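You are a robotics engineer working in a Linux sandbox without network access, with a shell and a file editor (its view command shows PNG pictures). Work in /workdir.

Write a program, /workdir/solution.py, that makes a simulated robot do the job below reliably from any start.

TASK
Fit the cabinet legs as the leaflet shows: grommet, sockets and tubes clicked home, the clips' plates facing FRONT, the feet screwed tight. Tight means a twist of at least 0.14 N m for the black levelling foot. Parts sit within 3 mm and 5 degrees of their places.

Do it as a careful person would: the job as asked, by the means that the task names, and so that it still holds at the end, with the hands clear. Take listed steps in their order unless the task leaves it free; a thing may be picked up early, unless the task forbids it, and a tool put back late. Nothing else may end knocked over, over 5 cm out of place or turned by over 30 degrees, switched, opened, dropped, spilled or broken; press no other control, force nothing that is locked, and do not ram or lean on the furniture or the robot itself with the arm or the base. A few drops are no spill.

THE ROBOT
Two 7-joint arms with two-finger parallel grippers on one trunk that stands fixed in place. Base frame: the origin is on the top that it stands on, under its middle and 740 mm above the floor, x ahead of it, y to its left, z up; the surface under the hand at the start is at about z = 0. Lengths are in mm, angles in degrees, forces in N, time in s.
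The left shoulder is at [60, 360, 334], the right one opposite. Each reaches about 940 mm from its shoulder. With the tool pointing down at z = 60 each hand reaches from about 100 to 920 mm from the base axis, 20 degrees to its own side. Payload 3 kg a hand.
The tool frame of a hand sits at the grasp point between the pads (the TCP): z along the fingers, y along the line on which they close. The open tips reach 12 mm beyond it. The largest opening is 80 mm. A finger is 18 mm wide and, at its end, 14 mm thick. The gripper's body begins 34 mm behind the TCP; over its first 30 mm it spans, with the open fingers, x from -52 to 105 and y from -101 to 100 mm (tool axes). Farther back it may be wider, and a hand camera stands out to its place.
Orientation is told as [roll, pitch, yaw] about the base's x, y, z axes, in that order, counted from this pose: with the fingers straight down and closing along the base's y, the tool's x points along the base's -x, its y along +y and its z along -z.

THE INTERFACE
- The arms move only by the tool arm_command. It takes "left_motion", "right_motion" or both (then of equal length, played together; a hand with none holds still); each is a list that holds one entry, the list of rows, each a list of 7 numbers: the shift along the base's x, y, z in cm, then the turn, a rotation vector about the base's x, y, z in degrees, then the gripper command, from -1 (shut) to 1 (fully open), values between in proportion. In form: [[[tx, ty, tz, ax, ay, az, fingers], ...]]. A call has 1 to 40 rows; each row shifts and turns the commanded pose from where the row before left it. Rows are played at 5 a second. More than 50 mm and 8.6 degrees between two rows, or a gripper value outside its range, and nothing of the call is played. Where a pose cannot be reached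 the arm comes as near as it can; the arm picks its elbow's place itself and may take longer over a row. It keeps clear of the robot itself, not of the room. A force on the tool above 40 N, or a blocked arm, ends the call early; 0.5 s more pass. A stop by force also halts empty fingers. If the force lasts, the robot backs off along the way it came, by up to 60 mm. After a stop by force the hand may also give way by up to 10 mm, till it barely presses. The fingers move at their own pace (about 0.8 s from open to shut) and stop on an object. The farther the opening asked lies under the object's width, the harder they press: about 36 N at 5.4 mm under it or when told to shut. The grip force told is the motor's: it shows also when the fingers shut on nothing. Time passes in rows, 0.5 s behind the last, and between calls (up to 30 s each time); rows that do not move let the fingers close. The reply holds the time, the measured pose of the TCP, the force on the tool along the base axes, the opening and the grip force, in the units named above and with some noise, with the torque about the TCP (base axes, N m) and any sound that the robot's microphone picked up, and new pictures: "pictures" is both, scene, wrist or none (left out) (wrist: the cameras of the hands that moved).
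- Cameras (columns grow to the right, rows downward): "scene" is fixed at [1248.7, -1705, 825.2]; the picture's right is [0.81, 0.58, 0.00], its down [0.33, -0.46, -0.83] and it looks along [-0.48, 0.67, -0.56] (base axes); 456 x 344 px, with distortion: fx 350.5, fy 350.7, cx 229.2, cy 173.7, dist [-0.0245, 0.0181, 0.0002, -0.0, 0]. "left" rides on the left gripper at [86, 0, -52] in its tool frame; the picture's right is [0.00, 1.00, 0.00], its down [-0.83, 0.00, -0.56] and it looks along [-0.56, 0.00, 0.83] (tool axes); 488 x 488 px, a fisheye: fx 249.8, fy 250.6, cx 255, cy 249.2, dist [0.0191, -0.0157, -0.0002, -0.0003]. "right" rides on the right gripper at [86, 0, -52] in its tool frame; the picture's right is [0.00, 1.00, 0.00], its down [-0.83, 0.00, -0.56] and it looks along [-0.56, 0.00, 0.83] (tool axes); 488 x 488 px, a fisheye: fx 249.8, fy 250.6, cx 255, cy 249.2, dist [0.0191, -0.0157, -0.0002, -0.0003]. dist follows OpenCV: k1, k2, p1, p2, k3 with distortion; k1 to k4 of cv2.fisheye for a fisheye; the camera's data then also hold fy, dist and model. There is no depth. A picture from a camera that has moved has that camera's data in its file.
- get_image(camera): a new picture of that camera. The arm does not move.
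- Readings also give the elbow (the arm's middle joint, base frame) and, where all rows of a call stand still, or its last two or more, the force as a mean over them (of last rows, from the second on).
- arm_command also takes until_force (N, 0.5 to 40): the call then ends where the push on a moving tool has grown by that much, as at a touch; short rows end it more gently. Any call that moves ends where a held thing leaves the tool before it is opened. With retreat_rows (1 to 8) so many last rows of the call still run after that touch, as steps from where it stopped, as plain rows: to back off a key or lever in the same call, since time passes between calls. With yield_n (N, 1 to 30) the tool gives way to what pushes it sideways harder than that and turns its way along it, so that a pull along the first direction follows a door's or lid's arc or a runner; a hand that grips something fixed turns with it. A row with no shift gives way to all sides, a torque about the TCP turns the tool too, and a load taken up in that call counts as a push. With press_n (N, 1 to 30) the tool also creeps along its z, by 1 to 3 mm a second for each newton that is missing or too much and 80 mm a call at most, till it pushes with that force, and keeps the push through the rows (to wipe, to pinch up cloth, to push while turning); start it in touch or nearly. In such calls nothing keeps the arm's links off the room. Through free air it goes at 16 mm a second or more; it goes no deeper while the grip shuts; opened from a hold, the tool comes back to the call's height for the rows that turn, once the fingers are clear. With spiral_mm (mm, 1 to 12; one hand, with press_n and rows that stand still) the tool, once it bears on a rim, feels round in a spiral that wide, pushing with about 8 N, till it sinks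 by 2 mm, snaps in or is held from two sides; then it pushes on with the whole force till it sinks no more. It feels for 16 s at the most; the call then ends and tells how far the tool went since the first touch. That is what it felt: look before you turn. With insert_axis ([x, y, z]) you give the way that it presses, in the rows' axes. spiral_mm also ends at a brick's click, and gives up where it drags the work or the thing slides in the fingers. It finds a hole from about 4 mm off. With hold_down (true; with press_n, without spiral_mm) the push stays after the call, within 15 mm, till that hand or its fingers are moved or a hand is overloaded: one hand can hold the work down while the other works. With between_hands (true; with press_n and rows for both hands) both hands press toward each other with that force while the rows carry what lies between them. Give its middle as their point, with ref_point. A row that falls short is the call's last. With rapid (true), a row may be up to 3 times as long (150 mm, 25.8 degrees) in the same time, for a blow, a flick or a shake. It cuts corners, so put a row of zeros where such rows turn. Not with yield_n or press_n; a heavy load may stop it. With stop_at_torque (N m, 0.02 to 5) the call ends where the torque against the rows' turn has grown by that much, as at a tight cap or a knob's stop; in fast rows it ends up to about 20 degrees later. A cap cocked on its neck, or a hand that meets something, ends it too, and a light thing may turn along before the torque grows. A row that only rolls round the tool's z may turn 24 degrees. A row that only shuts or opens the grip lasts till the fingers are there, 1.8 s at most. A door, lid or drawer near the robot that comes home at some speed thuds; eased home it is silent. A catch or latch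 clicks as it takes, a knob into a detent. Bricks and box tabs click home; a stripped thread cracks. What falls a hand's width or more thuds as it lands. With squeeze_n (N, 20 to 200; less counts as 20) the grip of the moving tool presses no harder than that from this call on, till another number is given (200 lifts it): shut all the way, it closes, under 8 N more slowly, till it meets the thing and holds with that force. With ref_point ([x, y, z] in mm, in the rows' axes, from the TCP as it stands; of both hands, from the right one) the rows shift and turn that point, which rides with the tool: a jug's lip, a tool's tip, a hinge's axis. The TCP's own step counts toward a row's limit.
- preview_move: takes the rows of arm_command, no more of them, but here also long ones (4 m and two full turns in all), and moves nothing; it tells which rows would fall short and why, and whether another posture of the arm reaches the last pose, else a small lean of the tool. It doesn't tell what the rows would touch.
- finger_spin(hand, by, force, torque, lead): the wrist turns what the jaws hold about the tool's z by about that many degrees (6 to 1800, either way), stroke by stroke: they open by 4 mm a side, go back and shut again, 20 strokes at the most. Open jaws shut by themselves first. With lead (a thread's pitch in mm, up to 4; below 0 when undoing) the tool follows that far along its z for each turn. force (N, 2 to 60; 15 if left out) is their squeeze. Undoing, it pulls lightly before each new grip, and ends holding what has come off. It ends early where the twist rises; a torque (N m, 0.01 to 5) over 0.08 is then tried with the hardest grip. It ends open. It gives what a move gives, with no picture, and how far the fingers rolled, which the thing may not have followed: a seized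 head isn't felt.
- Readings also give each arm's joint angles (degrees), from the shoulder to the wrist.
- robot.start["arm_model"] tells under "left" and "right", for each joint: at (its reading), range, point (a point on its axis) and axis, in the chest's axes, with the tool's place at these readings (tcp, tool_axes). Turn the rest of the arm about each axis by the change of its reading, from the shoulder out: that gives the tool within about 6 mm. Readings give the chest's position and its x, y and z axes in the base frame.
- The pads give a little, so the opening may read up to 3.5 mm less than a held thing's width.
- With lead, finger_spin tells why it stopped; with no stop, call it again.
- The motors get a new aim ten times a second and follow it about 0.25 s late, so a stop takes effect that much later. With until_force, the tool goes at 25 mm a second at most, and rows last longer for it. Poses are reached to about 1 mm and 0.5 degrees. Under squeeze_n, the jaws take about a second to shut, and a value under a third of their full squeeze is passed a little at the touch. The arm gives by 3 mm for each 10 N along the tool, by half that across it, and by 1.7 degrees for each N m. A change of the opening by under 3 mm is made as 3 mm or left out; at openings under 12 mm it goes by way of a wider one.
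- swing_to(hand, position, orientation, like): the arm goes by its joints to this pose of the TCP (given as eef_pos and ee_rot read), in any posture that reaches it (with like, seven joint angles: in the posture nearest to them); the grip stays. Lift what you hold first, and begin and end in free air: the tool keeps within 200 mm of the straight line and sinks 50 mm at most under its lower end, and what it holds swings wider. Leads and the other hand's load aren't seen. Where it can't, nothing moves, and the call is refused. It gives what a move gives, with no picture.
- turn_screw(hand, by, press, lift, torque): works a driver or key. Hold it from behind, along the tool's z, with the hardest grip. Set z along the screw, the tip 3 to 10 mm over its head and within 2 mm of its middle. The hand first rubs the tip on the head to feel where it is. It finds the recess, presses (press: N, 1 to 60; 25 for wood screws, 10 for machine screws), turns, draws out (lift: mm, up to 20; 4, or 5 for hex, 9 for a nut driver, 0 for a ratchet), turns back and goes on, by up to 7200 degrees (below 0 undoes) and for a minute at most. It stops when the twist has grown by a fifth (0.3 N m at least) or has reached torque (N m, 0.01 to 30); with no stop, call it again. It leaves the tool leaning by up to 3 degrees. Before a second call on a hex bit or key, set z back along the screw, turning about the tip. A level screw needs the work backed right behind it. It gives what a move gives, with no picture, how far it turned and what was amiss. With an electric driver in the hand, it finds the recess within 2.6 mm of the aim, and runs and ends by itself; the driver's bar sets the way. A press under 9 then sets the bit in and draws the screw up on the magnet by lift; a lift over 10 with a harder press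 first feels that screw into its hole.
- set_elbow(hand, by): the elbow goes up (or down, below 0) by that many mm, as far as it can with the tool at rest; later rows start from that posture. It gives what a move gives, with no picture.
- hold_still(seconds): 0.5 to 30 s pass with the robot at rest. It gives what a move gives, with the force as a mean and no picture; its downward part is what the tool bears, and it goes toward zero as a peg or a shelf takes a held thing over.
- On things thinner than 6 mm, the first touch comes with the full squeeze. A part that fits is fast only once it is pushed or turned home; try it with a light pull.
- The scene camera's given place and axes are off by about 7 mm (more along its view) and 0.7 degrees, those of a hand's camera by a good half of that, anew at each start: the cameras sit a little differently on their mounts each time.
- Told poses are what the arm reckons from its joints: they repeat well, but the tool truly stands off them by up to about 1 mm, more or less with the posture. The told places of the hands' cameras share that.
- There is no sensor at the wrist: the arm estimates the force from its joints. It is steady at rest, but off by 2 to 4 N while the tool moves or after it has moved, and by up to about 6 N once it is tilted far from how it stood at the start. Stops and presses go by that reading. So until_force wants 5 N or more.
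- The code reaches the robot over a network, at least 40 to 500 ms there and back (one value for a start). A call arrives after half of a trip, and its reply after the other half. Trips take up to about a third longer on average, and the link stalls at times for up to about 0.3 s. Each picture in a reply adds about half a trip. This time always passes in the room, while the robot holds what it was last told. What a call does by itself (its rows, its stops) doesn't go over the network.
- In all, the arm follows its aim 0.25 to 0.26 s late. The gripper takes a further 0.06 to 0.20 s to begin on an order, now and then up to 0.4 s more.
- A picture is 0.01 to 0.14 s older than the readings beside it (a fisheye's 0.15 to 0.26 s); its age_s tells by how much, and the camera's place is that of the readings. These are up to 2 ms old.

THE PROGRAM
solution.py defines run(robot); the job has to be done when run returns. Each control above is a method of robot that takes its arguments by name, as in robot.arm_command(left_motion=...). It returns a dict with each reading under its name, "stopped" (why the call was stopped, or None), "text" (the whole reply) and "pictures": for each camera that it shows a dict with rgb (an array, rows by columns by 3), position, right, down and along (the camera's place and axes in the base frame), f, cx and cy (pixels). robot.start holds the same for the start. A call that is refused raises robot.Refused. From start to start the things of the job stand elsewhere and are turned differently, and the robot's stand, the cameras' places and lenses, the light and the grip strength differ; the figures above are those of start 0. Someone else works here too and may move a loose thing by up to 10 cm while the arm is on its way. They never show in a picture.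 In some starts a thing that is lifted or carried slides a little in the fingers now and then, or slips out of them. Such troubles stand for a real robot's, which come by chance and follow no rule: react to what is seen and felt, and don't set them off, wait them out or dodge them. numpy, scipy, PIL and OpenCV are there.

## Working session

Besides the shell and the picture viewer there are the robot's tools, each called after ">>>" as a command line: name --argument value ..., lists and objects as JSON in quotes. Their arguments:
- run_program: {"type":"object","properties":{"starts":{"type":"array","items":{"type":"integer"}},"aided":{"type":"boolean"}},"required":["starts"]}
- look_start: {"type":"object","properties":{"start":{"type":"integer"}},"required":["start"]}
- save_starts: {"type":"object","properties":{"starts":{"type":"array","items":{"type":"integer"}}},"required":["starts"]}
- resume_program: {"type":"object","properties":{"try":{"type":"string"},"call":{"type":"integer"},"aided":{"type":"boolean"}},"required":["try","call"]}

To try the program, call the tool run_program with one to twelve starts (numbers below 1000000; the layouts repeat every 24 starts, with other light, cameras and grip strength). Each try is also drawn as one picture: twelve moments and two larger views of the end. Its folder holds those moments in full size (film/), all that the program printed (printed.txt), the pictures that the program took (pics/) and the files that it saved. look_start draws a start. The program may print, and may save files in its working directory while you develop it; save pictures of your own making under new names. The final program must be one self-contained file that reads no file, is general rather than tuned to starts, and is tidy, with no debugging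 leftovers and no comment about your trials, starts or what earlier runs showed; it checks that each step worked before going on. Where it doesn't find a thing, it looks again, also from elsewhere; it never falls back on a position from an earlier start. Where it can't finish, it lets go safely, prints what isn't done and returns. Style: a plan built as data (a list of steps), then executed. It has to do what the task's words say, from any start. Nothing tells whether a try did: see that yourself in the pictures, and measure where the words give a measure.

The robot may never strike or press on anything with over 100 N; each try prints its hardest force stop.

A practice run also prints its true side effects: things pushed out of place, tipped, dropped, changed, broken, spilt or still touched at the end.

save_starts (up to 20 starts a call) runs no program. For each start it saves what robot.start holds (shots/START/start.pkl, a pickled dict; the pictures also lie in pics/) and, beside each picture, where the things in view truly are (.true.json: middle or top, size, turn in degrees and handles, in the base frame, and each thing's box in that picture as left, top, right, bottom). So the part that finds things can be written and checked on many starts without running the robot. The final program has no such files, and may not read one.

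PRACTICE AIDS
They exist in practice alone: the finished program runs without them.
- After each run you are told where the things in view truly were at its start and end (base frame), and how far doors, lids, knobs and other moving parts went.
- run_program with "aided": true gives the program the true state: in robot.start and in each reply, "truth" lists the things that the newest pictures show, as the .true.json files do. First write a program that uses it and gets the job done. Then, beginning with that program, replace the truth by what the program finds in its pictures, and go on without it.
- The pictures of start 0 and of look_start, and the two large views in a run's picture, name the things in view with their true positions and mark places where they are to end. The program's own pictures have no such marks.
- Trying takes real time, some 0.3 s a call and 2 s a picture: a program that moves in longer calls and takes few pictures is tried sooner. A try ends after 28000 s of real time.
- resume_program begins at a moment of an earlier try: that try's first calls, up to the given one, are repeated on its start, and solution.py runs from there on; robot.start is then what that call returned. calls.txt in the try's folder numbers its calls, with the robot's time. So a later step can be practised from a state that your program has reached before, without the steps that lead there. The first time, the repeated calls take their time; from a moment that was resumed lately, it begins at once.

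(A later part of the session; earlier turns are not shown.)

```bash
cd /workdir; cat src/b_shapes.py src/d_bench.py; cat harness.py src/z_dev.py; cat sh.sh lg.sh ov.sh
```

```text
# ---------------------------------------------------------------------------- poses

UP = np.array([0.0, 0.0, 1.0])
FINGERS_DOWN = np.diag([-1.0, 1.0, -1.0])


def pose(position=(0, 0, 0), rotation=np.eye(3)):
    matrix = np.eye(4)
    matrix[:3, :3], matrix[:3, 3] = rotation, position
    return matrix


def turn(yaw=0.0, pitch=0.0, roll=0.0):
    return Rotation.from_euler("xyz", [roll, pitch, yaw], degrees=True).as_matrix()


def apply(frame, points):
    return np.asarray(points, float) @ frame[:3, :3].T + frame[:3, 3]


def inverse(frame):
    return pose(-frame[:3, :3].T @ frame[:3, 3], frame[:3, :3].T)


def shifted(frame, offset):
    return pose(frame[:3, 3] + offset, frame[:3, :3])


def unit(vectors):
    return vectors / (np.linalg.norm(vectors, axis=-1, keepdims=True) + 1e-12)


def wrap(angle):
    return (angle + 180) % 360 - 180


def bearing(vector):
    return np.degrees(np.arctan2(vector[1], vector[0]))


def tilt_of(frame):
    return np.degrees(np.arccos(np.clip(frame[2, 2], -1, 1)))


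def apart(a, b):
    """The level distance between two points."""
    return np.hypot(a[0] - b[0], a[1] - b[1])


def square_grid(reach, step):
    ticks = np.arange(-(reach // step), reach // step + 1) * step
    return np.array([(x, y, 0.0) for x in ticks for y in ticks])


def box_depth(points, low, high):
    """How deep the points lie in a box; below zero, how far outside it."""
    x, y, z = (np.minimum(points[..., k] - low[k], high[k] - points[..., k]) for k in range(3))
    return np.minimum(np.minimum(x, y), z)


def box_edges(low, high, spacing):
    """Points along the twelve edges of a box, and the edges' directions."""
    points, directions = [], []
    for axis in range(3):
        count = max(1, int((high[axis] - low[axis]) / spacing))
        spans = [(low[k], high[k]) for k in range(3)]
        spans[axis] = low[axis] + (np.arange(count) + 0.5) / count * (high[axis] - low[axis])
        points += list(itertools.product(*spans))
        directions += [np.eye(3)[axis]] * 4 * count
    return np.array(points, float), np.array(directions)


# ---------------------------------------------------------------------------- the parts

class Shape:
    """A turned part, given by its (radius, height) profile, perhaps with boxes joined on.

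    A third entry in a profile corner marks a rim that shows in pictures: 0 for any contrast,
    1 where the picture is lighter outside the rim, -1 where it is darker there.
    """

    MARGIN, CELL = 60.0, 0.25
    SIGHT_STEPS = np.cumsum(np.linspace(0.8, 5.0, 34))

    def __init__(self, name, profile, usual_tilts=(0,), fallen_tilts=(), pale=False, boxes=()):
        self.name, self.pale, self.boxes = name, pale, boxes
        self.usual_tilts, self.fallen_tilts = usual_tilts, fallen_tilts
        self.profile = np.array([corner[:2] for corner in profile], float)
        self.radius, self.height = self.profile.max(0)
        self.middle = np.array([0, 0, self.height / 2])
        self.depths = self._depth_table()
        self.rims = self._rims([corner for corner in profile if len(corner) == 3])
        self.skin = self._skin()
        self.reach = np.linalg.norm(self.skin - self.middle, axis=1).max()

    def _depth_table(self):
        size = ((self.profile.max(0) + 2 * self.MARGIN) / self.CELL).astype(int)
        solid = np.zeros(size[::-1], np.uint8)
        for mirror in (1, -1):
            corners = (self.profile * (mirror, 1) + self.MARGIN) / self.CELL
            cv2.fillPoly(solid, [np.round(corners).astype(np.int32)], 1)
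        inside, outside = (cv2.distanceTransform(m, cv2.DIST_L2, 5) for m in (solid, 1 - solid))
        return (inside - outside - solid) * self.CELL

    def _rims(self, corners):
        points, directions, signs = [], [], []
        for radius, height, sign in corners:
            angles = np.linspace(0, 2 * np.pi, max(20, int(2 * radius)), endpoint=False)
            cos, sin, zero = np.cos(angles), np.sin(angles), 0 * angles
            points.append(np.stack([radius * cos, radius * sin, zero + height], 1))
            directions.append(np.stack([-sin, cos, zero], 1))
            signs.append(zero + sign)
        for low, high in self.boxes:
            on_edges, along_edges = box_edges(low, high, 2.5)
            points.append(on_edges)
            directions.append(along_edges)
            signs.append(np.zeros(len(on_edges)))
        return tuple(np.concatenate(column) for column in (points, directions, signs))

    def _skin(self):
        """Points all over the outer surface."""
        points = [box_edges(low, high, 4.0)[0] for low, high in self.boxes]
        angles = np.linspace(0, 2 * np.pi, 16, endpoint=False)
        for first, second in zip(self.profile, self.profile[1:]):
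            if second[1] >= first[1]:
                count = 1 + int(np.linalg.norm(second - first) / 10)
                for radius, height in np.linspace(second, first, count, endpoint=False):
                    points.append(np.stack([radius * np.cos(angles), radius * np.sin(angles),
                                            np.full(16, height)], 1))
        return np.concatenate(points)

    def depth(self, points):
        """How deep points of the part's frame lie in it; below zero, how far outside."""
        rows, columns = self.depths.shape
        column = (np.hypot(points[..., 0], points[..., 1]) + self.MARGIN) / self.CELL
        row = (points[..., 2] + self.MARGIN) / self.CELL
        depth = self.depths[np.clip(row + 0.5, 0, rows - 1).astype(int),
                            np.clip(column + 0.5, 0, columns - 1).astype(int)]
        for low, high in self.boxes:
            depth = np.maximum(depth, box_depth(points, low, high))
        return depth

    def edges(self, eye):
        """The edges that show from an eye in the part's frame: points, directions, signs."""
        points, directions, signs = ([column] for column in self.rims)
        off_axis, towards = np.hypot(eye[0], eye[1]) + 1e-9, np.arctan2(eye[1], eye[0])
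        for first, second in zip(self.profile, self.profile[1:]):
            spread, rise = second - first
            if rise < 6:
                continue
            cosine = (first[0] + spread / rise * (eye[2] - first[1])) / off_axis
            if abs(cosine) < 0.97:
                line = np.linspace(first, second, int(rise / 2.5) + 2)[1:-1]
                for angle in (towards + np.arccos(cosine), towards - np.arccos(cosine)):
                    plane = np.array([[np.cos(angle), np.sin(angle), 0], UP])
                    points.append(line @ plane)
                    directions.append(np.tile(unit((second - first) @ plane), (len(line), 1)))
                    signs.append(np.zeros(len(line)))
        points, directions, signs = (np.concatenate(c) for c in (points, directions, signs))
        sights = points[:, None] + unit(eye - points)[:, None] * self.SIGHT_STEPS[:, None]
        shown = self.depth(sights).max(1) < 0.2
        return points[shown], directions[shown], signs[shown]


def hole_shape(radius):
    return Shape("hole", [(radius, -1), (radius + 1, -1), (radius + 1, 0), (radius, 0, 1)])


GROMMET = Shape("grommet", [(18.5, 0), (21.5, 0, 0), (21.5, 12), (28, 12, 0), (28, 15, 0), (22.5, 15),
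                            (22.5, 26, 0), (17.5, 26, 1), (17.5, 14), (18.5, 1.5, 1)],
                fallen_tilts=(25, 62, 118, 155, 180), pale=True)
SOCKET = Shape("socket", [(0, 0), (7, 0), (7, 9.5), (30.9, 9.5, 0), (30.9, 12), (22.5, 14), (22.5, 38, 0),
                          (19.6, 38), (18.2, 36.4, 1), (18.2, 13), (0, 13)],
               fallen_tilts=(21, 40, 95, 109, 160, 180))
TUBE = Shape("tube", [(0, 0), (16.8, 0), (17.8, 1.3, 0), (17.8, 88, 0), (13.6, 88), (12.3, 86.5, 1),
                      (12.2, 60), (0, 60)],
             usual_tilts=(0, 90), fallen_tilts=(15, 75, 105, 180))
CLIP = Shape("clip", [(19.6, 0), (22.7, 0, 0), (22.7, 16, 0), (19.6, 16), (18.4, 14.6, 1), (18.4, 1.4, 1)],
             pale=True, boxes=[((20, -8, 0), (32, 8, 16)), ((31, -20.5, 0), (35, 20.5, 16))])
FOOT = Shape("foot", [(0, 0), (11, 0.3, 0), (11, 18), (26.7, 27.6, 0), (26.4, 41.6, 0), (21, 42, -1), (0, 42)],
             usual_tilts=(0, 63), fallen_tilts=(20, 78, 90, 160, 180))
PEG_HOLE, WASTE_HOLE = hole_shape(7.1), hole_shape(21.4)


@dataclass(frozen=True)
class Fit:
    """How a part is handled and where it goes."""
    base: Shape | None      # the part that it goes into or onto; None for a hole
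    entry: float            # the height of its lower end over the panel as it meets that
    seat: float             # the same when it is home
    grips: tuple            # (height on the part, width) of the grip as it stands, then of others
    releases: tuple         # the tilts in which it may be set down


FITS = {
    GROMMET: Fit(None, 0, -12, ((29, 45), (13.5, 56)), (0, 80)),
    SOCKET: Fit(None, 0, -9.6, ((32, 45), (11, 62)), (0, 21, 109)),
    TUBE: Fit(SOCKET, 28.4, 4, ((78, 36), *((height, 36) for height in (72, 64, 54, 44, 32, 18))), (0, 90)),
    CLIP: Fit(TUBE, 92, 28.4, ((20, 45),), (0,)),
    FOOT: Fit(TUBE, 92, 72, ((35, 54),), (0, 62, 85)),
}
THREAD_PITCH, THREAD_TURN, TIGHT = 3.0, 3 * 360.0, 0.14


@dataclass(eq=False)
class Thing:
    shape: Shape
    pose: np.ndarray
    support: float = 1.0

    @property
    def middle(self):
        return apply(self.pose, self.shape.middle)

    @property
    def skin(self):
        return apply(self.pose, self.shape.skin)

    def depth(self, points):
        return self.shape.depth(apply(inverse(self.pose), points))

    def hides(self, points, eye):
        """Which of the points lie behind this thing, seen from the eye."""
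        rays = unit(eye - points)
        nearest = ((self.middle - points) * rays).sum(1)
        steps = np.maximum(nearest[:, None] + np.linspace(-1, 1, 31) * self.shape.reach, 3.0)
        return self.depth(points[:, None] + rays[:, None] * steps[..., None]).max(1) > -0.5


# ---------------------------------------------------------------------------- the bench

PANEL_TOP, BOARD_TOP = 27.0, 9.0
SEEN = 0.36
BENCH_FRONT = 234.0
PANEL_HALF = np.array([135.0, 232.0])
BOARD_LOW, BOARD_HIGH = np.array([-155.0, -450.0]), np.array([225.0, 450.0])
HOLES = {"middle": (-60, 0), "right rear": (-82, -180), "right front": (82, -180),
         "left front": (82, 180), "left rear": (-82, 180)}


def hole_at(panel, place):
    return Thing(WASTE_HOLE if place == "middle" else PEG_HOLE, panel @ pose((*HOLES[place], 0)))


def seated(panel, shape, place):
    """A part as it is when it is home."""
    return Thing(shape, hole_at(panel, place).pose @ pose(FITS[shape].seat * UP))


def ground(panel, points):
    """The height of the panel, the job board or the bench under each point."""
    local = apply(inverse(panel), points)[..., :2]
    on_board = ((local > BOARD_LOW) & (local < BOARD_HIGH)).all(-1)
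    return np.where((np.abs(local) < PANEL_HALF).all(-1), PANEL_TOP, on_board * BOARD_TOP)


def find_panel(view):
    """The panel's pose (x to its front) by its pattern of holes, or None."""
    cell, ticks = 2.0, np.arange(-600, 600, 2.0)
    origin = np.array([view.eye[0], view.eye[1], PANEL_TOP])
    pixels = view.project(origin + np.stack(np.meshgrid(ticks, ticks, [0.0], indexing="ij"), -1)[:, :, 0])
    light = view.at(view.tone.mean(2), pixels) * view.at(view.clear, pixels)

    def dark_spots(shape):
        inner = shape.profile[0, 0] / cell
        ring = np.zeros((2 * int(inner + 9) + 1,) * 2, np.uint8)
        cv2.circle(ring, (len(ring) // 2,) * 2, int(inner + 7), 1, 2)
        spots = np.clip(cv2.erode(light, ring) - cv2.GaussianBlur(light, (0, 0), inner / 2), 0, 0.4)
        return cv2.GaussianBlur(cv2.dilate(spots, np.ones((5, 5))), (0, 0), 1.5) / 0.4

    small, large = dark_spots(PEG_HOLE), dark_spots(WASTE_HOLE)
    cells = np.argwhere(large > 0.5)
    best_score, best = 0.7, None
    for yaw in np.arange(-180, 180, 1.0) if len(cells) else ():
        spans = [turn(yaw)[:2, :2] @ np.subtract(spot, HOLES["middle"]) / cell
                 for place, spot in HOLES.items() if place != "middle"]
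        scores = (large[tuple(cells.T)] + sum(View.at(small, (cells + s)[:, ::-1]) for s in spans)) / 5
        if scores.max() > best_score:
            waste = pose(origin + (*ticks[cells[scores.argmax()]], 0), turn(yaw))
            best_score, best = scores.max(), waste @ inverse(pose((*HOLES["middle"], 0)))
    return best


def calibrate(views, panel):
    """How the camera sits off its told place, and the panel's pose, from views of the holes.

    Also gives the root mean square of what stays unexplained, in pixels.
    """
    def unpack(values):
        mount = pose(values[:3], Rotation.from_rotvec(values[3:6], degrees=True).as_matrix())
        return mount, panel @ pose((*values[6:8], 0), turn(values[8]))

    def misses(values):
        mount, placed = unpack(values)
        for view in views:
            view.correct(mount)
        return np.concatenate([view.project(hole_at(placed, place).pose[:3, 3]) - pixel
                               for view, place, pixel in sightings] + [values * prior])

    values, prior = np.zeros(9), np.repeat([0.3 / 4, 0.3 / 0.5, 0.01], 3)
    for reach in (14, 4):
        mount, placed = unpack(values)
        sightings = []
        for view, place in itertools.product(views, HOLES):
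            view.correct(mount)
            hole = hole_at(placed, place)
            outline = view.project(hole.skin)
            if view.at(view.clear, outline).all() and unit(view.eye - hole.middle)[2] > 0.55:
                hole = refine(best_offset(hole, [view], square_grid(reach, 1.0)), [view], (3, 3, 0, 0, 0, 0))
                if hole.support > 0.3:
                    sightings.append((view, place, view.project(hole.pose[:3, 3])))
        if len(sightings) < 8:
            return np.eye(4), panel, np.inf
        values = least_squares(misses, values, loss="soft_l1", f_scale=0.4).x
    return *unpack(values), np.sqrt(np.mean(misses(values)[:-9] ** 2))


def panel_colour(view, panel):
    return np.median(view.at(view.rgb, view.project(apply(panel, square_grid(40, 4)))), 0)


def likeness(view, white, pale):
    """For each pixel, how much its colour is that of a white part, or of a dark one (0 to 1)."""
    red, green, blue = np.moveaxis(cv2.GaussianBlur(view.rgb, (0, 0), 1.3) / white, 2, 0)
    light = (red + green + blue) / 3
    greenness = (green - (red + blue) / 2) / (light + 0.05)
    warmth = (red - blue) / (2 * light + 0.1)
    mat = view.clear & (greenness > 0.07) & (warmth < -0.04)
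    light = light / (np.median(light[mat]) if mat.sum() > 2000 else 0.6)
    grey = np.clip((0.075 - greenness) / 0.04, 0, 1) * np.clip((0.11 - warmth) / 0.05, 0, 1)
    return grey * np.clip((light - 0.7) / 0.3 if pale else (1.5 - light) / 0.3, 0, 1)


def rested(thing, panel):
    """The thing, set exactly level and on the ground if it nearly is."""
    tilt = tilt_of(thing.pose)
    level = 90 * round(tilt / 90)
    if abs(tilt - level) > 9 or level not in thing.shape.usual_tilts + thing.shape.fallen_tilts:
        return thing
    heading = thing.pose[:3, 2] if level == 90 else thing.pose[:3, 0] * np.sign(thing.pose[2, 2])
    rotation = turn(bearing(heading), level)
    levelled = Thing(thing.shape, pose(thing.middle - rotation @ thing.shape.middle, rotation), thing.support)
    drops = levelled.skin[:, 2].min() - np.array([0, BOARD_TOP, PANEL_TOP])
    drop = drops[np.abs(drops).argmin()]
    if abs(drop) < 4:
        levelled.pose = shifted(levelled.pose, -drop * UP)
    return levelled


def overlap(first, second):
    """Whether two things would have to lie in one another."""
    if np.linalg.norm(first.middle - second.middle) < 24:
        return True
    return any(np.mean(a.depth(b.skin) > 1.5) > 0.04 for a, b in ((first, second), (second, first)))


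def candidates(shape, tilts, views, white, panel, centre, reach):
    """Rough poses of a shape, resting near the centre, that suit the colours and edges seen."""
    cell, border = 4.0, 14
    count = int(reach / cell) + border
    ticks = np.arange(-count, count + 1) * cell
    voxels = np.stack(np.meshgrid(ticks + centre[0], ticks + centre[1], np.arange(31) * cell, indexing="ij"), -1)
    alike, seen = 0.0, 0.0
    for view in views:
        pixels = view.project(voxels)
        clear = view.at(view.clear, pixels)
        alike, seen = alike + view.at(likeness(view, white, shape.pale), pixels) * clear, seen + clear
    alike = alike / np.maximum(seen, min(2, len(views)))
    heights = ground(panel, voxels[:, :, 0])
    near = cv2.dilate(alike[:, :, 2:].max(2).astype(np.float32), np.ones((9, 9))) > 0.7
    near &= apply(inverse(panel), voxels[:, :, 0])[..., 0] < BENCH_FRONT
    spots = np.argwhere(near[border:-border, border:-border]) + border
    core = shape.middle + (shape.skin - shape.middle) * 0.87
    core = core[np.linspace(0, len(core) - 1, 29).astype(int)]
    found = []
    for tilt in tilts:
        for yaw in range(0, 360, 12) if tilt % 180 or shape.boxes else (0,):
            rotation = turn(yaw, tilt)
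            skin, inner = ((points - shape.middle) @ rotation.T for points in (shape.skin, core))
            low = skin[np.argsort(skin[:, 2])[:60:2]]
            under = spots[:, None] + np.round(low[:, :2] / cell).astype(int)
            lift = (heights[under[..., 0], under[..., 1]] - low[:, 2]).max(1)
            index = np.round(np.column_stack([spots, lift / cell])[:, None] + inner / cell).astype(int)
            filled = alike[index[..., 0], index[..., 1], np.clip(index[..., 2], 0, 30)].mean(1)
            keep = filled > (0.55 if shape.pale else 0.7)
            middles = voxels[spots[keep, 0], spots[keep, 1], 0] + lift[keep, None] * UP
            patches = np.floor(middles[:, :2] / 40)
            for patch in np.unique(patches, axis=0):
                within = middles[(patches == patch).all(1)]
                start = Thing(shape, pose(within.mean(0) - rotation @ shape.middle, rotation))
                found.append(best_offset(start, views, within - within.mean(0)))
    return sorted(found, key=lambda thing: -thing.support)


def open_end_evidence(tube, views, others):
    """Above zero if the views show the tube's bore at its model's open end, below if at the other."""
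    angles = np.linspace(0, 2 * np.pi, 24, endpoint=False)
    circle = np.stack([np.cos(angles), np.sin(angles), 0 * angles], 1)
    evidence = 0.0
    for view, (height, sense) in itertools.product(views, ((TUBE.height, 1), (0, -1))):
        face = apply(tube.pose, np.vstack([7 * circle, 15.3 * circle]) + height * UP)
        facing = sense * unit(view.eye - face.mean(0)) @ tube.pose[:3, 2]
        shown = view.at(view.clear, view.project(face))
        for other in others:
            if not overlap(other, tube):
                shown &= ~other.hides(face, view.eye)
        bore, wall = shown.reshape(2, -1)
        if facing > 0.35 and min(bore.mean(), wall.mean()) > 0.3:
            tones = view.at(view.tone, view.project(face)).mean(1).reshape(2, -1)
            darker = np.median(tones[1, wall]) - np.median(tones[0, bore])
            evidence += sense * facing * shown.mean() * np.clip(darker / 0.1 - 1, -1, 1)
    return evidence


def flipped(thing):
    """The thing, end over end about its middle."""
    return Thing(thing.shape, thing.pose @ pose(2 * thing.shape.middle, turn(roll=180)), thing.support)


def search(wanted, views, white, panel, centre, reach, known, earlier=(), fallen=False):
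    """Loose parts near the centre, other than the known ones: of each shape as many as wanted."""
    fitted = [refine(best_offset(thing, views, square_grid(6, 1.5)), views, (4, 4, 3, 6, 6, 6)) for thing in earlier]
    for shape in (shape for shape, count in wanted.items() if count > 0):
        tried = []
        tilts = shape.usual_tilts + (shape.fallen_tilts if fallen else ())
        for rough in candidates(shape, tilts, views, white, panel, centre, reach):
            if rough.support < 0.15 or len(tried) == 36:
                break
            if (sum(np.linalg.norm(rough.middle - other.middle) < 20 for other in tried) < 5
                    and not any(overlap(rough, thing) for thing in known)):
                tried.append(rough)
                fitted.append(refine(rough, views, (4, 4, 3, 6, 6, 6)))
    found = []
    while fitted:
        best = max(fitted, key=lambda thing: thing.support)
        fitted.remove(best)
        if best.support < 0.25:
            break
        best = rested(refine(best, views, (2, 2, 2, 3, 3, 3), known + found, windows=(2, 1.5)), panel)
        if (best.support > SEEN and not any(overlap(best, thing) for thing in known + found)
                and sum(thing.shape is best.shape for thing in found) < wanted[best.shape]):
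            found.append(best)
    return [flipped(thing) if thing.shape is TUBE and open_end_evidence(thing, views, known + found) < 0
            else thing for thing in found]

import pickle, time, os, traceback, json
import numpy as np
np.set_printoptions(precision=1,suppress=True,linewidth=250)
def short(t): return t['name'].split()[-1]
class Proxy:
    def __init__(s,robot):
        s._r=robot; s.t0=time.time(); s.start=robot.start; s.Refused=robot.Refused; s.calls=0; s.n=0; s.last=robot.start; s.f=open('log.txt','w'); s.truth=None; s.G=None
        for t in [robot.start]: s.see(t)
    def log(s,*a): print(*a,file=s.f,flush=True)
    def see(s,r):
        if r.get('truth'): s.truth=r['truth']
    def near(s,p,rad=30,name=None):
        return [t for t in (s.truth or []) if 'centre' in t and np.hypot(t['centre'][0]-p[0],t['centre'][1]-p[1])<rad and (name is None or short(t)==name) and short(t) in('tube','foot','socket','clip','grommet')]
    def get_image(s,camera):
        im=s._r.get_image(camera=camera); s.calls+=1; s.see(im)
        c=dict(im['pictures'][camera]); c['truth']=im.get('truth'); c['reading']={k:v for k,v in s.last.items() if k not in('pictures','truth','arm_model')}
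        j=s.G.get('_job')
        if j:
            h=[h for h in j.hands if h.side==camera][0]; c['mount']=h.mount; c['panel']=h.panel; c['white']=h.white
            c['held']=h.held and (h.held.shape.name,h.held.pose); c['things']=[(t.shape.name,t.pose) for t in j.things]
        pickle.dump(c,open(f'p{s.n:02d}.pkl','wb')); s.log(f'  #{s.calls} pic {s.n}'); s.n+=1
        return im
    def __getattr__(s,name):
        fn=getattr(s._r,name)
        def call(**kw):
            try: r=fn(**kw)
            except s.Refused as e: s.log('REFUSED',name,str(e)[:400]); raise
            s.calls+=1; s.see(r)
            if 'left_eef_pos' not in r: return r
            s.last=r
            h=kw.get('hand') or ('left' if 'left_motion' in kw else 'right')
            o={k:v for k,v in kw.items() if 'motion' not in k and k not in('hand','position','orientation','like')}
            extra=[l[:150] for l in r['text'].split('\n') if not l.startswith(('left_','right_','chest','time','truth','stop')) and 'allow a turn' not in l]
            T=[(short(t)[:2],*[round(x,1) for x in t['centre']],t['yaw'],t['tilt']) for t in s.near(r[h+'_eef_pos'],25)]
            n=len(kw[h+'_motion'][0]) if h+'_motion' in kw else name
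            s.log(f"  #{s.calls} t{r['time']:.0f}/{time.time()-s.t0:.0f} {h[0]} {n}{o or ''}",np.array(r[h+'_eef_pos']),np.array(r[h+'_ee_rot']),'F',np.array(r[h+'_contact_force']),'Mz',r[h+'_moment'][2],'gap',r[h+'_finger_gap'],'q',[round(a) for a in r[h+'_joint angles']],('STOP '+r['stopped'][:170]) if r['stopped'] else '',extra or '','T',T or '')
            return r
        return call
def state_of(j):
    return dict(loose=[(t.shape.name,t.pose) for t in j.loose],fitted={(k[0].name,k[1]):t.pose for k,t in j.fitted.items()},panel=j.panel,busy=j.busy and j.busy.side,
        hands={h.side:(h.mount,h.panel,h.white,h.fingers) for h in j.hands},screws=(j.thread_start,j.turned,j.press),arm_model=j.hands[0].robot.start['arm_model'])
def restore(j,S,G):
    SH={n.lower():G[n] for n in ('GROMMET','SOCKET','TUBE','CLIP','FOOT')}; T=G['Thing']
    j.loose=[T(SH[n],p) for n,p in S['loose']]; j.fitted={(SH[n],pl):T(SH[n],p) for (n,pl),p in S['fitted'].items()}; j.panel=S['panel']
    if 'screws' in S: j.thread_start,j.turned,j.press=S['screws']
    for h in j.hands:
        h.mount,h.panel,h.white,h.fingers=S['hands'][h.side]
        if h.side==S['busy']: j.busy=h
def wrap(G):
    orig=G['run']; Job=G['Job']
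    def run(robot):
        P=Proxy(robot); P.G=G; G['_P']=P
        def fmt(t):
            if t is None: return 'None'
            s=f"{t.shape.name} {t.middle} tilt {G['tilt_of'](t.pose):.1f} sup {t.support:.2f}"
            mid=t.middle+(t.pose[:3,0]*6.1 if t.shape.name=='clip' else 0)
            if t.shape.name=='clip': s+=f" yaw {G['bearing'](t.pose[:3,0]):.1f}"
            T=P.near(mid,40,t.shape.name)
            if T:
                u=min(T,key=lambda u:np.linalg.norm(mid-u['centre'])); s+=f" ERR {mid-u['centre']} ttilt {u['tilt']}"+(f" tyaw {u['yaw']-90}" if t.shape.name=='clip' else '')
            return s
        def patch(cls,name,after=None,before=None):
            if not hasattr(cls,name): return
            f=getattr(cls,name); f=getattr(f,'_orig',f)
            def g(self,*a,**k):
                if before: before(self,*a)
                r=f(self,*a,**k)
                if after: after(self,r,*a)
                return r
            g._orig=f; g.__name__=f.__name__; setattr(cls,name,g)
        patch(Job,'__init__',lambda j,r,*a:G.__setitem__('_job',j))
        patch(Job,'refind',lambda j,r,t,*a:P.log('REFIND',fmt(r),'moved',r.middle-t.middle))
        patch(Job,'measure_hold',lambda j,r,h,v:P.log('HOLD',fmt(h.carried()),'sup',round(h.held.support,2),'shift',h.held.middle-P.before),lambda j,h,v:setattr(P,'before',h.held.middle))
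        patch(Job,'survey',lambda j,r,c,*a:[P.log('SURVEY',c)]+[P.log('   found',fmt(t)) for t in j.loose if G['apart'](t.middle,c)<280])
        patch(Job,'inspect',lambda j,r,t:P.log('INSPECT',fmt(t),'heading',round(G['bearing'](t.pose[:3,2]))))
        patch(Job,'best_grasp',lambda j,g,*a:P.log('GRASP',g.hand.side,g.stance,'open',g.opening,'release',g.release,'grip',round(G['inverse'](g.held.pose)[2,3]),'merit',round(g.merit,1)))
        patch(Job,'locate_panel',lambda j,r,h:P.log('PANEL',h.side,h.panel[:3,3],round(G['bearing'](h.panel[:3,0]),2),'mount',h.mount[:3,3]))
        patch(Job,'sight_in_place',lambda j,r,t,*a:P.log('SIGHT',fmt(r),'moved',r.middle-t.middle))
        patch(Job,'plate_facing',lambda j,r,h,p,*a:P.log('PLATE',round(r,1),'turned',round(j.turned.get(p,0),1),fmt(j.fitted[G['CLIP'],p])))
        patch(Job,'tighten_by_feel',lambda j,r,h,p:P.log('FEEL done turned',round(j.turned[p]),'press',j.press))
        oe=G['open_end_evidence']
        def oe2(t,v,o):
            r=oe(t,v,o); P.log('   evid',round(r,2),len(v),fmt(t)); return r
        G['open_end_evidence']=oe2
        def step(f):
            def g(job,*a):
                P.log('STEP',f.__name__,*[getattr(x,'name',x) for x in a],'at call',P.calls)
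                pickle.dump(dict(step=[f.__name__]+[getattr(x,'name',x) for x in a],**state_of(job)),open(f'state{P.calls}.pkl','wb'))
                try: return f(job,*a)
                except G['Setback'] as e: P.log('SETBACK',e); raise
            g.__name__=f.__name__; g.__doc__=f.__doc__; return g
        plan=list(G['PLAN']); todo=plan
        if 'arm_model' not in robot.start or robot.start['time']>1:
            R=json.load(open('/workdir/resume.json')); S=pickle.load(open(f"/workdir/runs/{R['run']}/state{R['call']}.pkl",'rb')); P.calls=R['call']
            P.start=dict(pickle.load(open('/workdir/shots/0/start.pkl','rb')),**robot.start)
            if S.get('arm_model'): P.start['arm_model']=S['arm_model']
            names=[[s[0].__name__]+[getattr(x,'name',x) for x in s[1:]] for s in plan]
            todo=plan[R.get('index',names.index(S['step'])):][:R.get('steps',99)]
            patch(Job,'__init__',lambda j,r,*a:(G.__setitem__('_job',j),restore(j,S,G)))
        if os.path.exists('/workdir/exp.py'):
            G['_todo']=todo; exec(open('/workdir/exp.py').read(),G); todo=G['_todo']
        G['PLAN'][:]=[(step(s[0]),*s[1:]) for s in todo]
        t=time.time()
        try: orig(P)
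        except Exception: P.log('CRASH',traceback.format_exc()); print(traceback.format_exc()[-700:])
        finally: G['PLAN'][:]=plan
        P.log('FINAL',[(short(t)[:2],*[round(x,1) for x in t['centre']],t['yaw'],t['tilt']) for t in (P.truth or []) if 'yaw' in t and 'tilt' in t])
        P.log('END',P.calls,'calls',P.n,'pics',round(time.time()-t),'s real',round(time.process_time()),'cpu')
    return run


# ==== dev harness ====
import sys; sys.path.insert(0, '/workdir')
import harness
run = harness.wrap(globals())
#!/bin/bash
# usage: sh.sh run pattern count [skip] [width]
grep -m1 -A$3 -- "$2" runs/$1/log.txt | tail -n +${4:-1} | grep -v ' pic ' | sed 's/ tilt / t/; s/ttilt/tt/; s/  */ /g; s/\[ /[/g; s/ q \[[^]]*\]//; s/\.0\([,)]\)/\1/g; s/STOP stopped.* T \[/STOP T [/; s/STOP stopped.*/STOP/; s/'"'"'//g; s/ t[0-9]*\/[0-9]* / /; s/until_force/uf/; s/ Mz [^ ]*//; s/, insert_axis: \[0, 0, -1\]//' | cut -c1-${5:-230}
#!/bin/bash
# usage: lg.sh run fromPattern count [width]
grep -m1 -A$3 -- "$2" runs/$1/log.txt | sed 's/ tilt / t/; s/ttilt/tt/; s/  */ /g; s/\[ /[/g; s/stopped in row/row/; s/the force on the tool changed.*T /force T /; s/ q \[[^]]*\]//; s/\.0\([,)]\)/\1/g; s/until_force/uf/' | cut -c1-${4:-190}
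#!/bin/bash
# usage: ov.sh run pattern count [filter]
grep -v '^  #' runs/$1/log.txt | grep -m1 -A$3 -- "$2" | grep "${4:-.}" | sed 's/  */ /g; s/\[ /[/g; s/ttilt/tt/; s/ tilt / t/; s/ moved .*//; s/\.0\b//g' | cut -c1-130
```

```bash
cd /workdir; grep -n 'STEP\|SETBACK' runs/021_start1044/log.txt | head -30; ./sh.sh 021_start1044 'at call 137' 50 1 260
```

```text
1:STEP find_panel at call 0
41:STEP find_parts at call 37
85:STEP click_in grommet middle at call 59
102:SETBACK a grommet slipped out of the fingers
130:STEP click_in grommet middle at call 97
155:STEP click_in socket left front at call 116
182:STEP click_in socket left rear at call 137
207:SETBACK the socket does not click
218:STEP click_in socket left rear at call 166
237:SETBACK the right hand does not get to where it should
250:STEP click_in socket left rear at call 191
269:SETBACK the right hand does not get to where it should
282:STEP click_in socket left rear at call 216
301:SETBACK the right hand does not get to where it should
314:STEP click_in socket left rear at call 241
335:SETBACK the right hand does not get to where it should
347:STEP click_in socket left rear at call 267
371:SETBACK the socket does not go in
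380:STEP click_in socket left rear at call 293
399:SETBACK the right hand does not get to where it should
STEP click_in socket left rear at call 137
GRASP right [474.5 -390.2 41. -19.2 0. 0. ] open 67 release None grip 32 merit 8.8
 #138 r 23 [474.3 -390.6 83.1] [-0.2 -0.2 -19.1] F [-1.1 1.4 0.4] gap 58.2 T [(so, 475, -390, 29, 90, 0)]
 #139 r 2 [474.4 -390.5 83.1] [-0.2 -0.2 -19.1] F [-1.2 1.4 0.4] gap 67.2 T [(so, 475, -390, 29, 90, 0)]
REFIND socket [475.4 -390.9 28.5] t0.0 sup 0.59 ERR [0.4 -0.9 -0.5] tt 0 moved [0.9 -0.7 0.5]
 #141 r 5 [475.3 -390.2 75.3] [-0.2 -0.2 -19.1] F [-0.9 -0.7 1.3] gap 67.2 T [(so, 475, -390, 29, 90, 0)]
 #142 r 10{uf: 6.0} [475.3 -391.1 41.1] [0.3 0.1 -19.4] F [-0.2 -0.8 1.2] gap 67.2 T [(so, 475, -390, 29, 90, 0)]
 #143 r 3 [475.2 -391.1 40.9] [0.3 0.1 -19.4] F [-0.3 -0.8 1.6] gap 44.2 T [(so, 474, -391, 29, 89, 0)]
 #144 r 7 [475.2 -390.9 54.9] [0.3 0.1 -19.4] F [-0.2 0.8 -2.2] gap 44.2 T [(so, 475, -391, 43, 89, 0)]
 #145 r 5 [475.4 -391.4 74. ] [0.3 0.1 -19.4] F [-1. -0.6 -2.3] gap 44.2 T [(so, 475, -391, 62, 89, 0)]
 #146 r 23 [396.6 189.3 108.1] [0. -0.2 58. ] F [-1.3 -3.1 -0.1] gap 44.2 T [(so, 397, 188, 96, 167, 1)]
HOLD socket [396.1 188. 96.9] t0.5 sup 1.00 ERR [-0.9 0. 0.9] tt 1 sup 0.74 shift [1.5 -0.3 -1.2]
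REFIND hole [397.6 189.2 27. ] t0.0 sup 0.66 moved [0.1 -0.1 0. ]
 #148 r 7 [398.1 190.4 65. ] [0.5 0.4 58.5] F [-0.5 -0.5 1.5] gap 44.2 T [(so, 398, 189, 53, 167, 0)]
 #149 r 5 [398.4 190.9 62.4] [0.5 0.4 58.5] F [-0.4 -0.7 1.5] gap 44.2 T [(so, 398, 190, 51, 167, 0)]
 #150 r 5{uf: 6.0} [398.4 191.2 53.5] [0.1 -0.3 58.5] F [-0.4 0.6 0. ] gap 44.2 STOP T [(so, 398, 190, 42, 167, 1)]
 #151 r 2{press_n: 9, spiral_mm: 3} [397.9 189.9 52.4] [0.4 -1. 58.7] F [-4.2 -5.5 3.5] gap 43.8 STOP T [(so, 398, 189, 41, 166, 2)]
 #152 r 3{uf: 6} [398.3 190.1 52.5] [0.3 -1. 58.7] F [-1.7 -1.1 0.9] gap 43.8 STOP T [(so, 398, 190, 41, 166, 2)]
 #153 r 3{uf: 6.0} [398.4 190.3 52.4] [0.3 -0.7 58.7] F [-3. -5.1 2.9] gap 43.8 STOP T [(so, 398, 190, 41, 166, 1)]
 #154 r 12{press_n: 22} [400.2 192.4 51. ] [0.1 -1.2 58.7] F [-4. -7.9 20.9] gap 43.8 T [(so, 399, 191, 40, 165, 3)]
 #155 r 12{press_n: 27} [399.9 192.5 48.7] [0.2 -1.5 58.8] F [-5.8 -7.7 26.1] gap 43.8 T [(so, 399, 191, 37, 165, 3)]
 #156 r 12{press_n: 30} [399.9 192.6 48.6] [0.1 -1.6 58.8] F [-6.8 -9.2 28.5] gap 43.5 T [(so, 399, 191, 37, 165, 3)]
 #157 r 3{uf: 6} [399.7 192.4 48.6] [0.1 -1.7 58.9] F [-3.4 -3.6 5. ] gap 43.5 STOP T [(so, 399, 191, 37, 165, 3)]
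SETBACK the socket does not click
 #158 r 9 [399.1 191. 63. ] [0.4 -1.2 58.5] F [-1.7 -0.8 -11.1] gap 43.5 T [(so, 398, 189, 52, 164, 2)]
 #159 r 7 [401.1 191.2 79.9] [-0.1 -1.3 58.8] F [0.7 -5. -10.9] gap 43.5 T [(so, 401, 190, 69, 164, 2)]
 #160 r 12 [538.3 11.4 88.1] [0.1 0. 22.8] F [-3.9 2.2 -0.3] gap 42.9 T [(so, 545, 14, 70, 127, 15)]
 #161 r 5 [540.6 10. 87.7] [0.1 0. 22.8] F [-2.9 1.3 -0.1] gap 42.9 T [(so, 548, 13, 70, 127, 15)]
HOLD socket [547.3 12.1 70.5] t15.1 sup 1.00 ERR [-0.7 -0.9 0.5] tt 15 sup 0.73 shift [-8.4 -0.4 6. ]
 #163 r 6 [537.8 9.6 75.9] [0. 15.4 22.3] F [-1.8 -0.4 0.1] gap 42.9 T [(so, 540, 11, 57, 126, 1)]
 #164 r 5{uf: 5} [537.2 8.4 68.9] [0. 15.4 22.3] F [0. 1. 1.3] gap 42.9 STOP T [(so, 540, 10, 50, 126, 1)]
 #165 r 2 [537.2 8.4 68.9] [0. 15.4 22.3] F [0.1 1.3 1.3] gap 63.0 T [(so, 539, 9, 50, 126, 1)]
 #166 r 7 [537.6 8.5 99.7] [0. 15.4 22.3] F [-2.5 -0.7 -1.1] gap 63.0 T [(so, 539, 9, 50, 126, 1)]
STEP click_in socket left rear at call 166
GRASP right [539.5 8.6 63.4 22.5 0. 0. ] open 67 release None grip 32 merit 16.0
 #167 r 6 [538.7 8.6 104.9] [0. 0.1 22.7] F [-1.2 -0.8 -0.6] gap 63.0 T [(so, 539, 9, 50, 126, 1)]
 #168 r 2 [538.6 8.6 104.9] [-0.5 -0.1 22.7] F [-0.4 0.3 0. ] gap 66.9 T [(so, 539, 9, 50, 126, 1)]
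REFIND socket [538.5 8.3 50.3] t0.0 sup 0.74 ERR [-0.5 -0.7 0.3] tt 1 moved [-1. -0.3 -0.1]
 #170 r 5 [539.1 8.7 97.6] [0.2 -0.3 22.7] F [-2. -0.5 2.7] gap 66.9 T [(so, 539, 9, 50, 126, 1)]
 #171 r 10{uf: 6.0} [537.9 8.6 62.9] [0. 0.2 22.7] F [-0.4 -3.2 1.9] gap 66.9 T [(so, 539, 9, 50, 126, 1)]
 #172 r 3 [537.9 8.6 62.9] [0. 0.2 22.3] F [-0.2 -3.2 1.9] gap 43.5 T [(so, 539, 9, 50, 127, 1)]
 #173 r 7 [537.9 8.6 76.7] [0. 0.2 22.3] F [-3.6 -1.2 -1.2] gap 43.5 T [(so, 540, 9, 63, 127, 1)]
 #174 r 12 [397.9 189.1 109.2] [0.2 0.4 58.4] F [-1.7 -2.5 0.3] gap 43.5 T [(so, 399, 191, 96, 163, 1)]
HOLD socket [398.2 189.8 96.8] t0.2 sup 1.00 ERR [-0.8 -1.2 0.8] tt 1 sup 0.72 shift [-0.3 0. -0.2]
REFIND hole [400.5 192.3 27. ] t0.0 sup 0.01 moved [2.9 2.9 -0. ]
 #176 r 7 [396.6 188.6 66.2] [-0.3 0.1 58.4] F [-1.8 -1.1 1.1] gap 43.5 T [(so, 398, 190, 53, 163, 1)]
```

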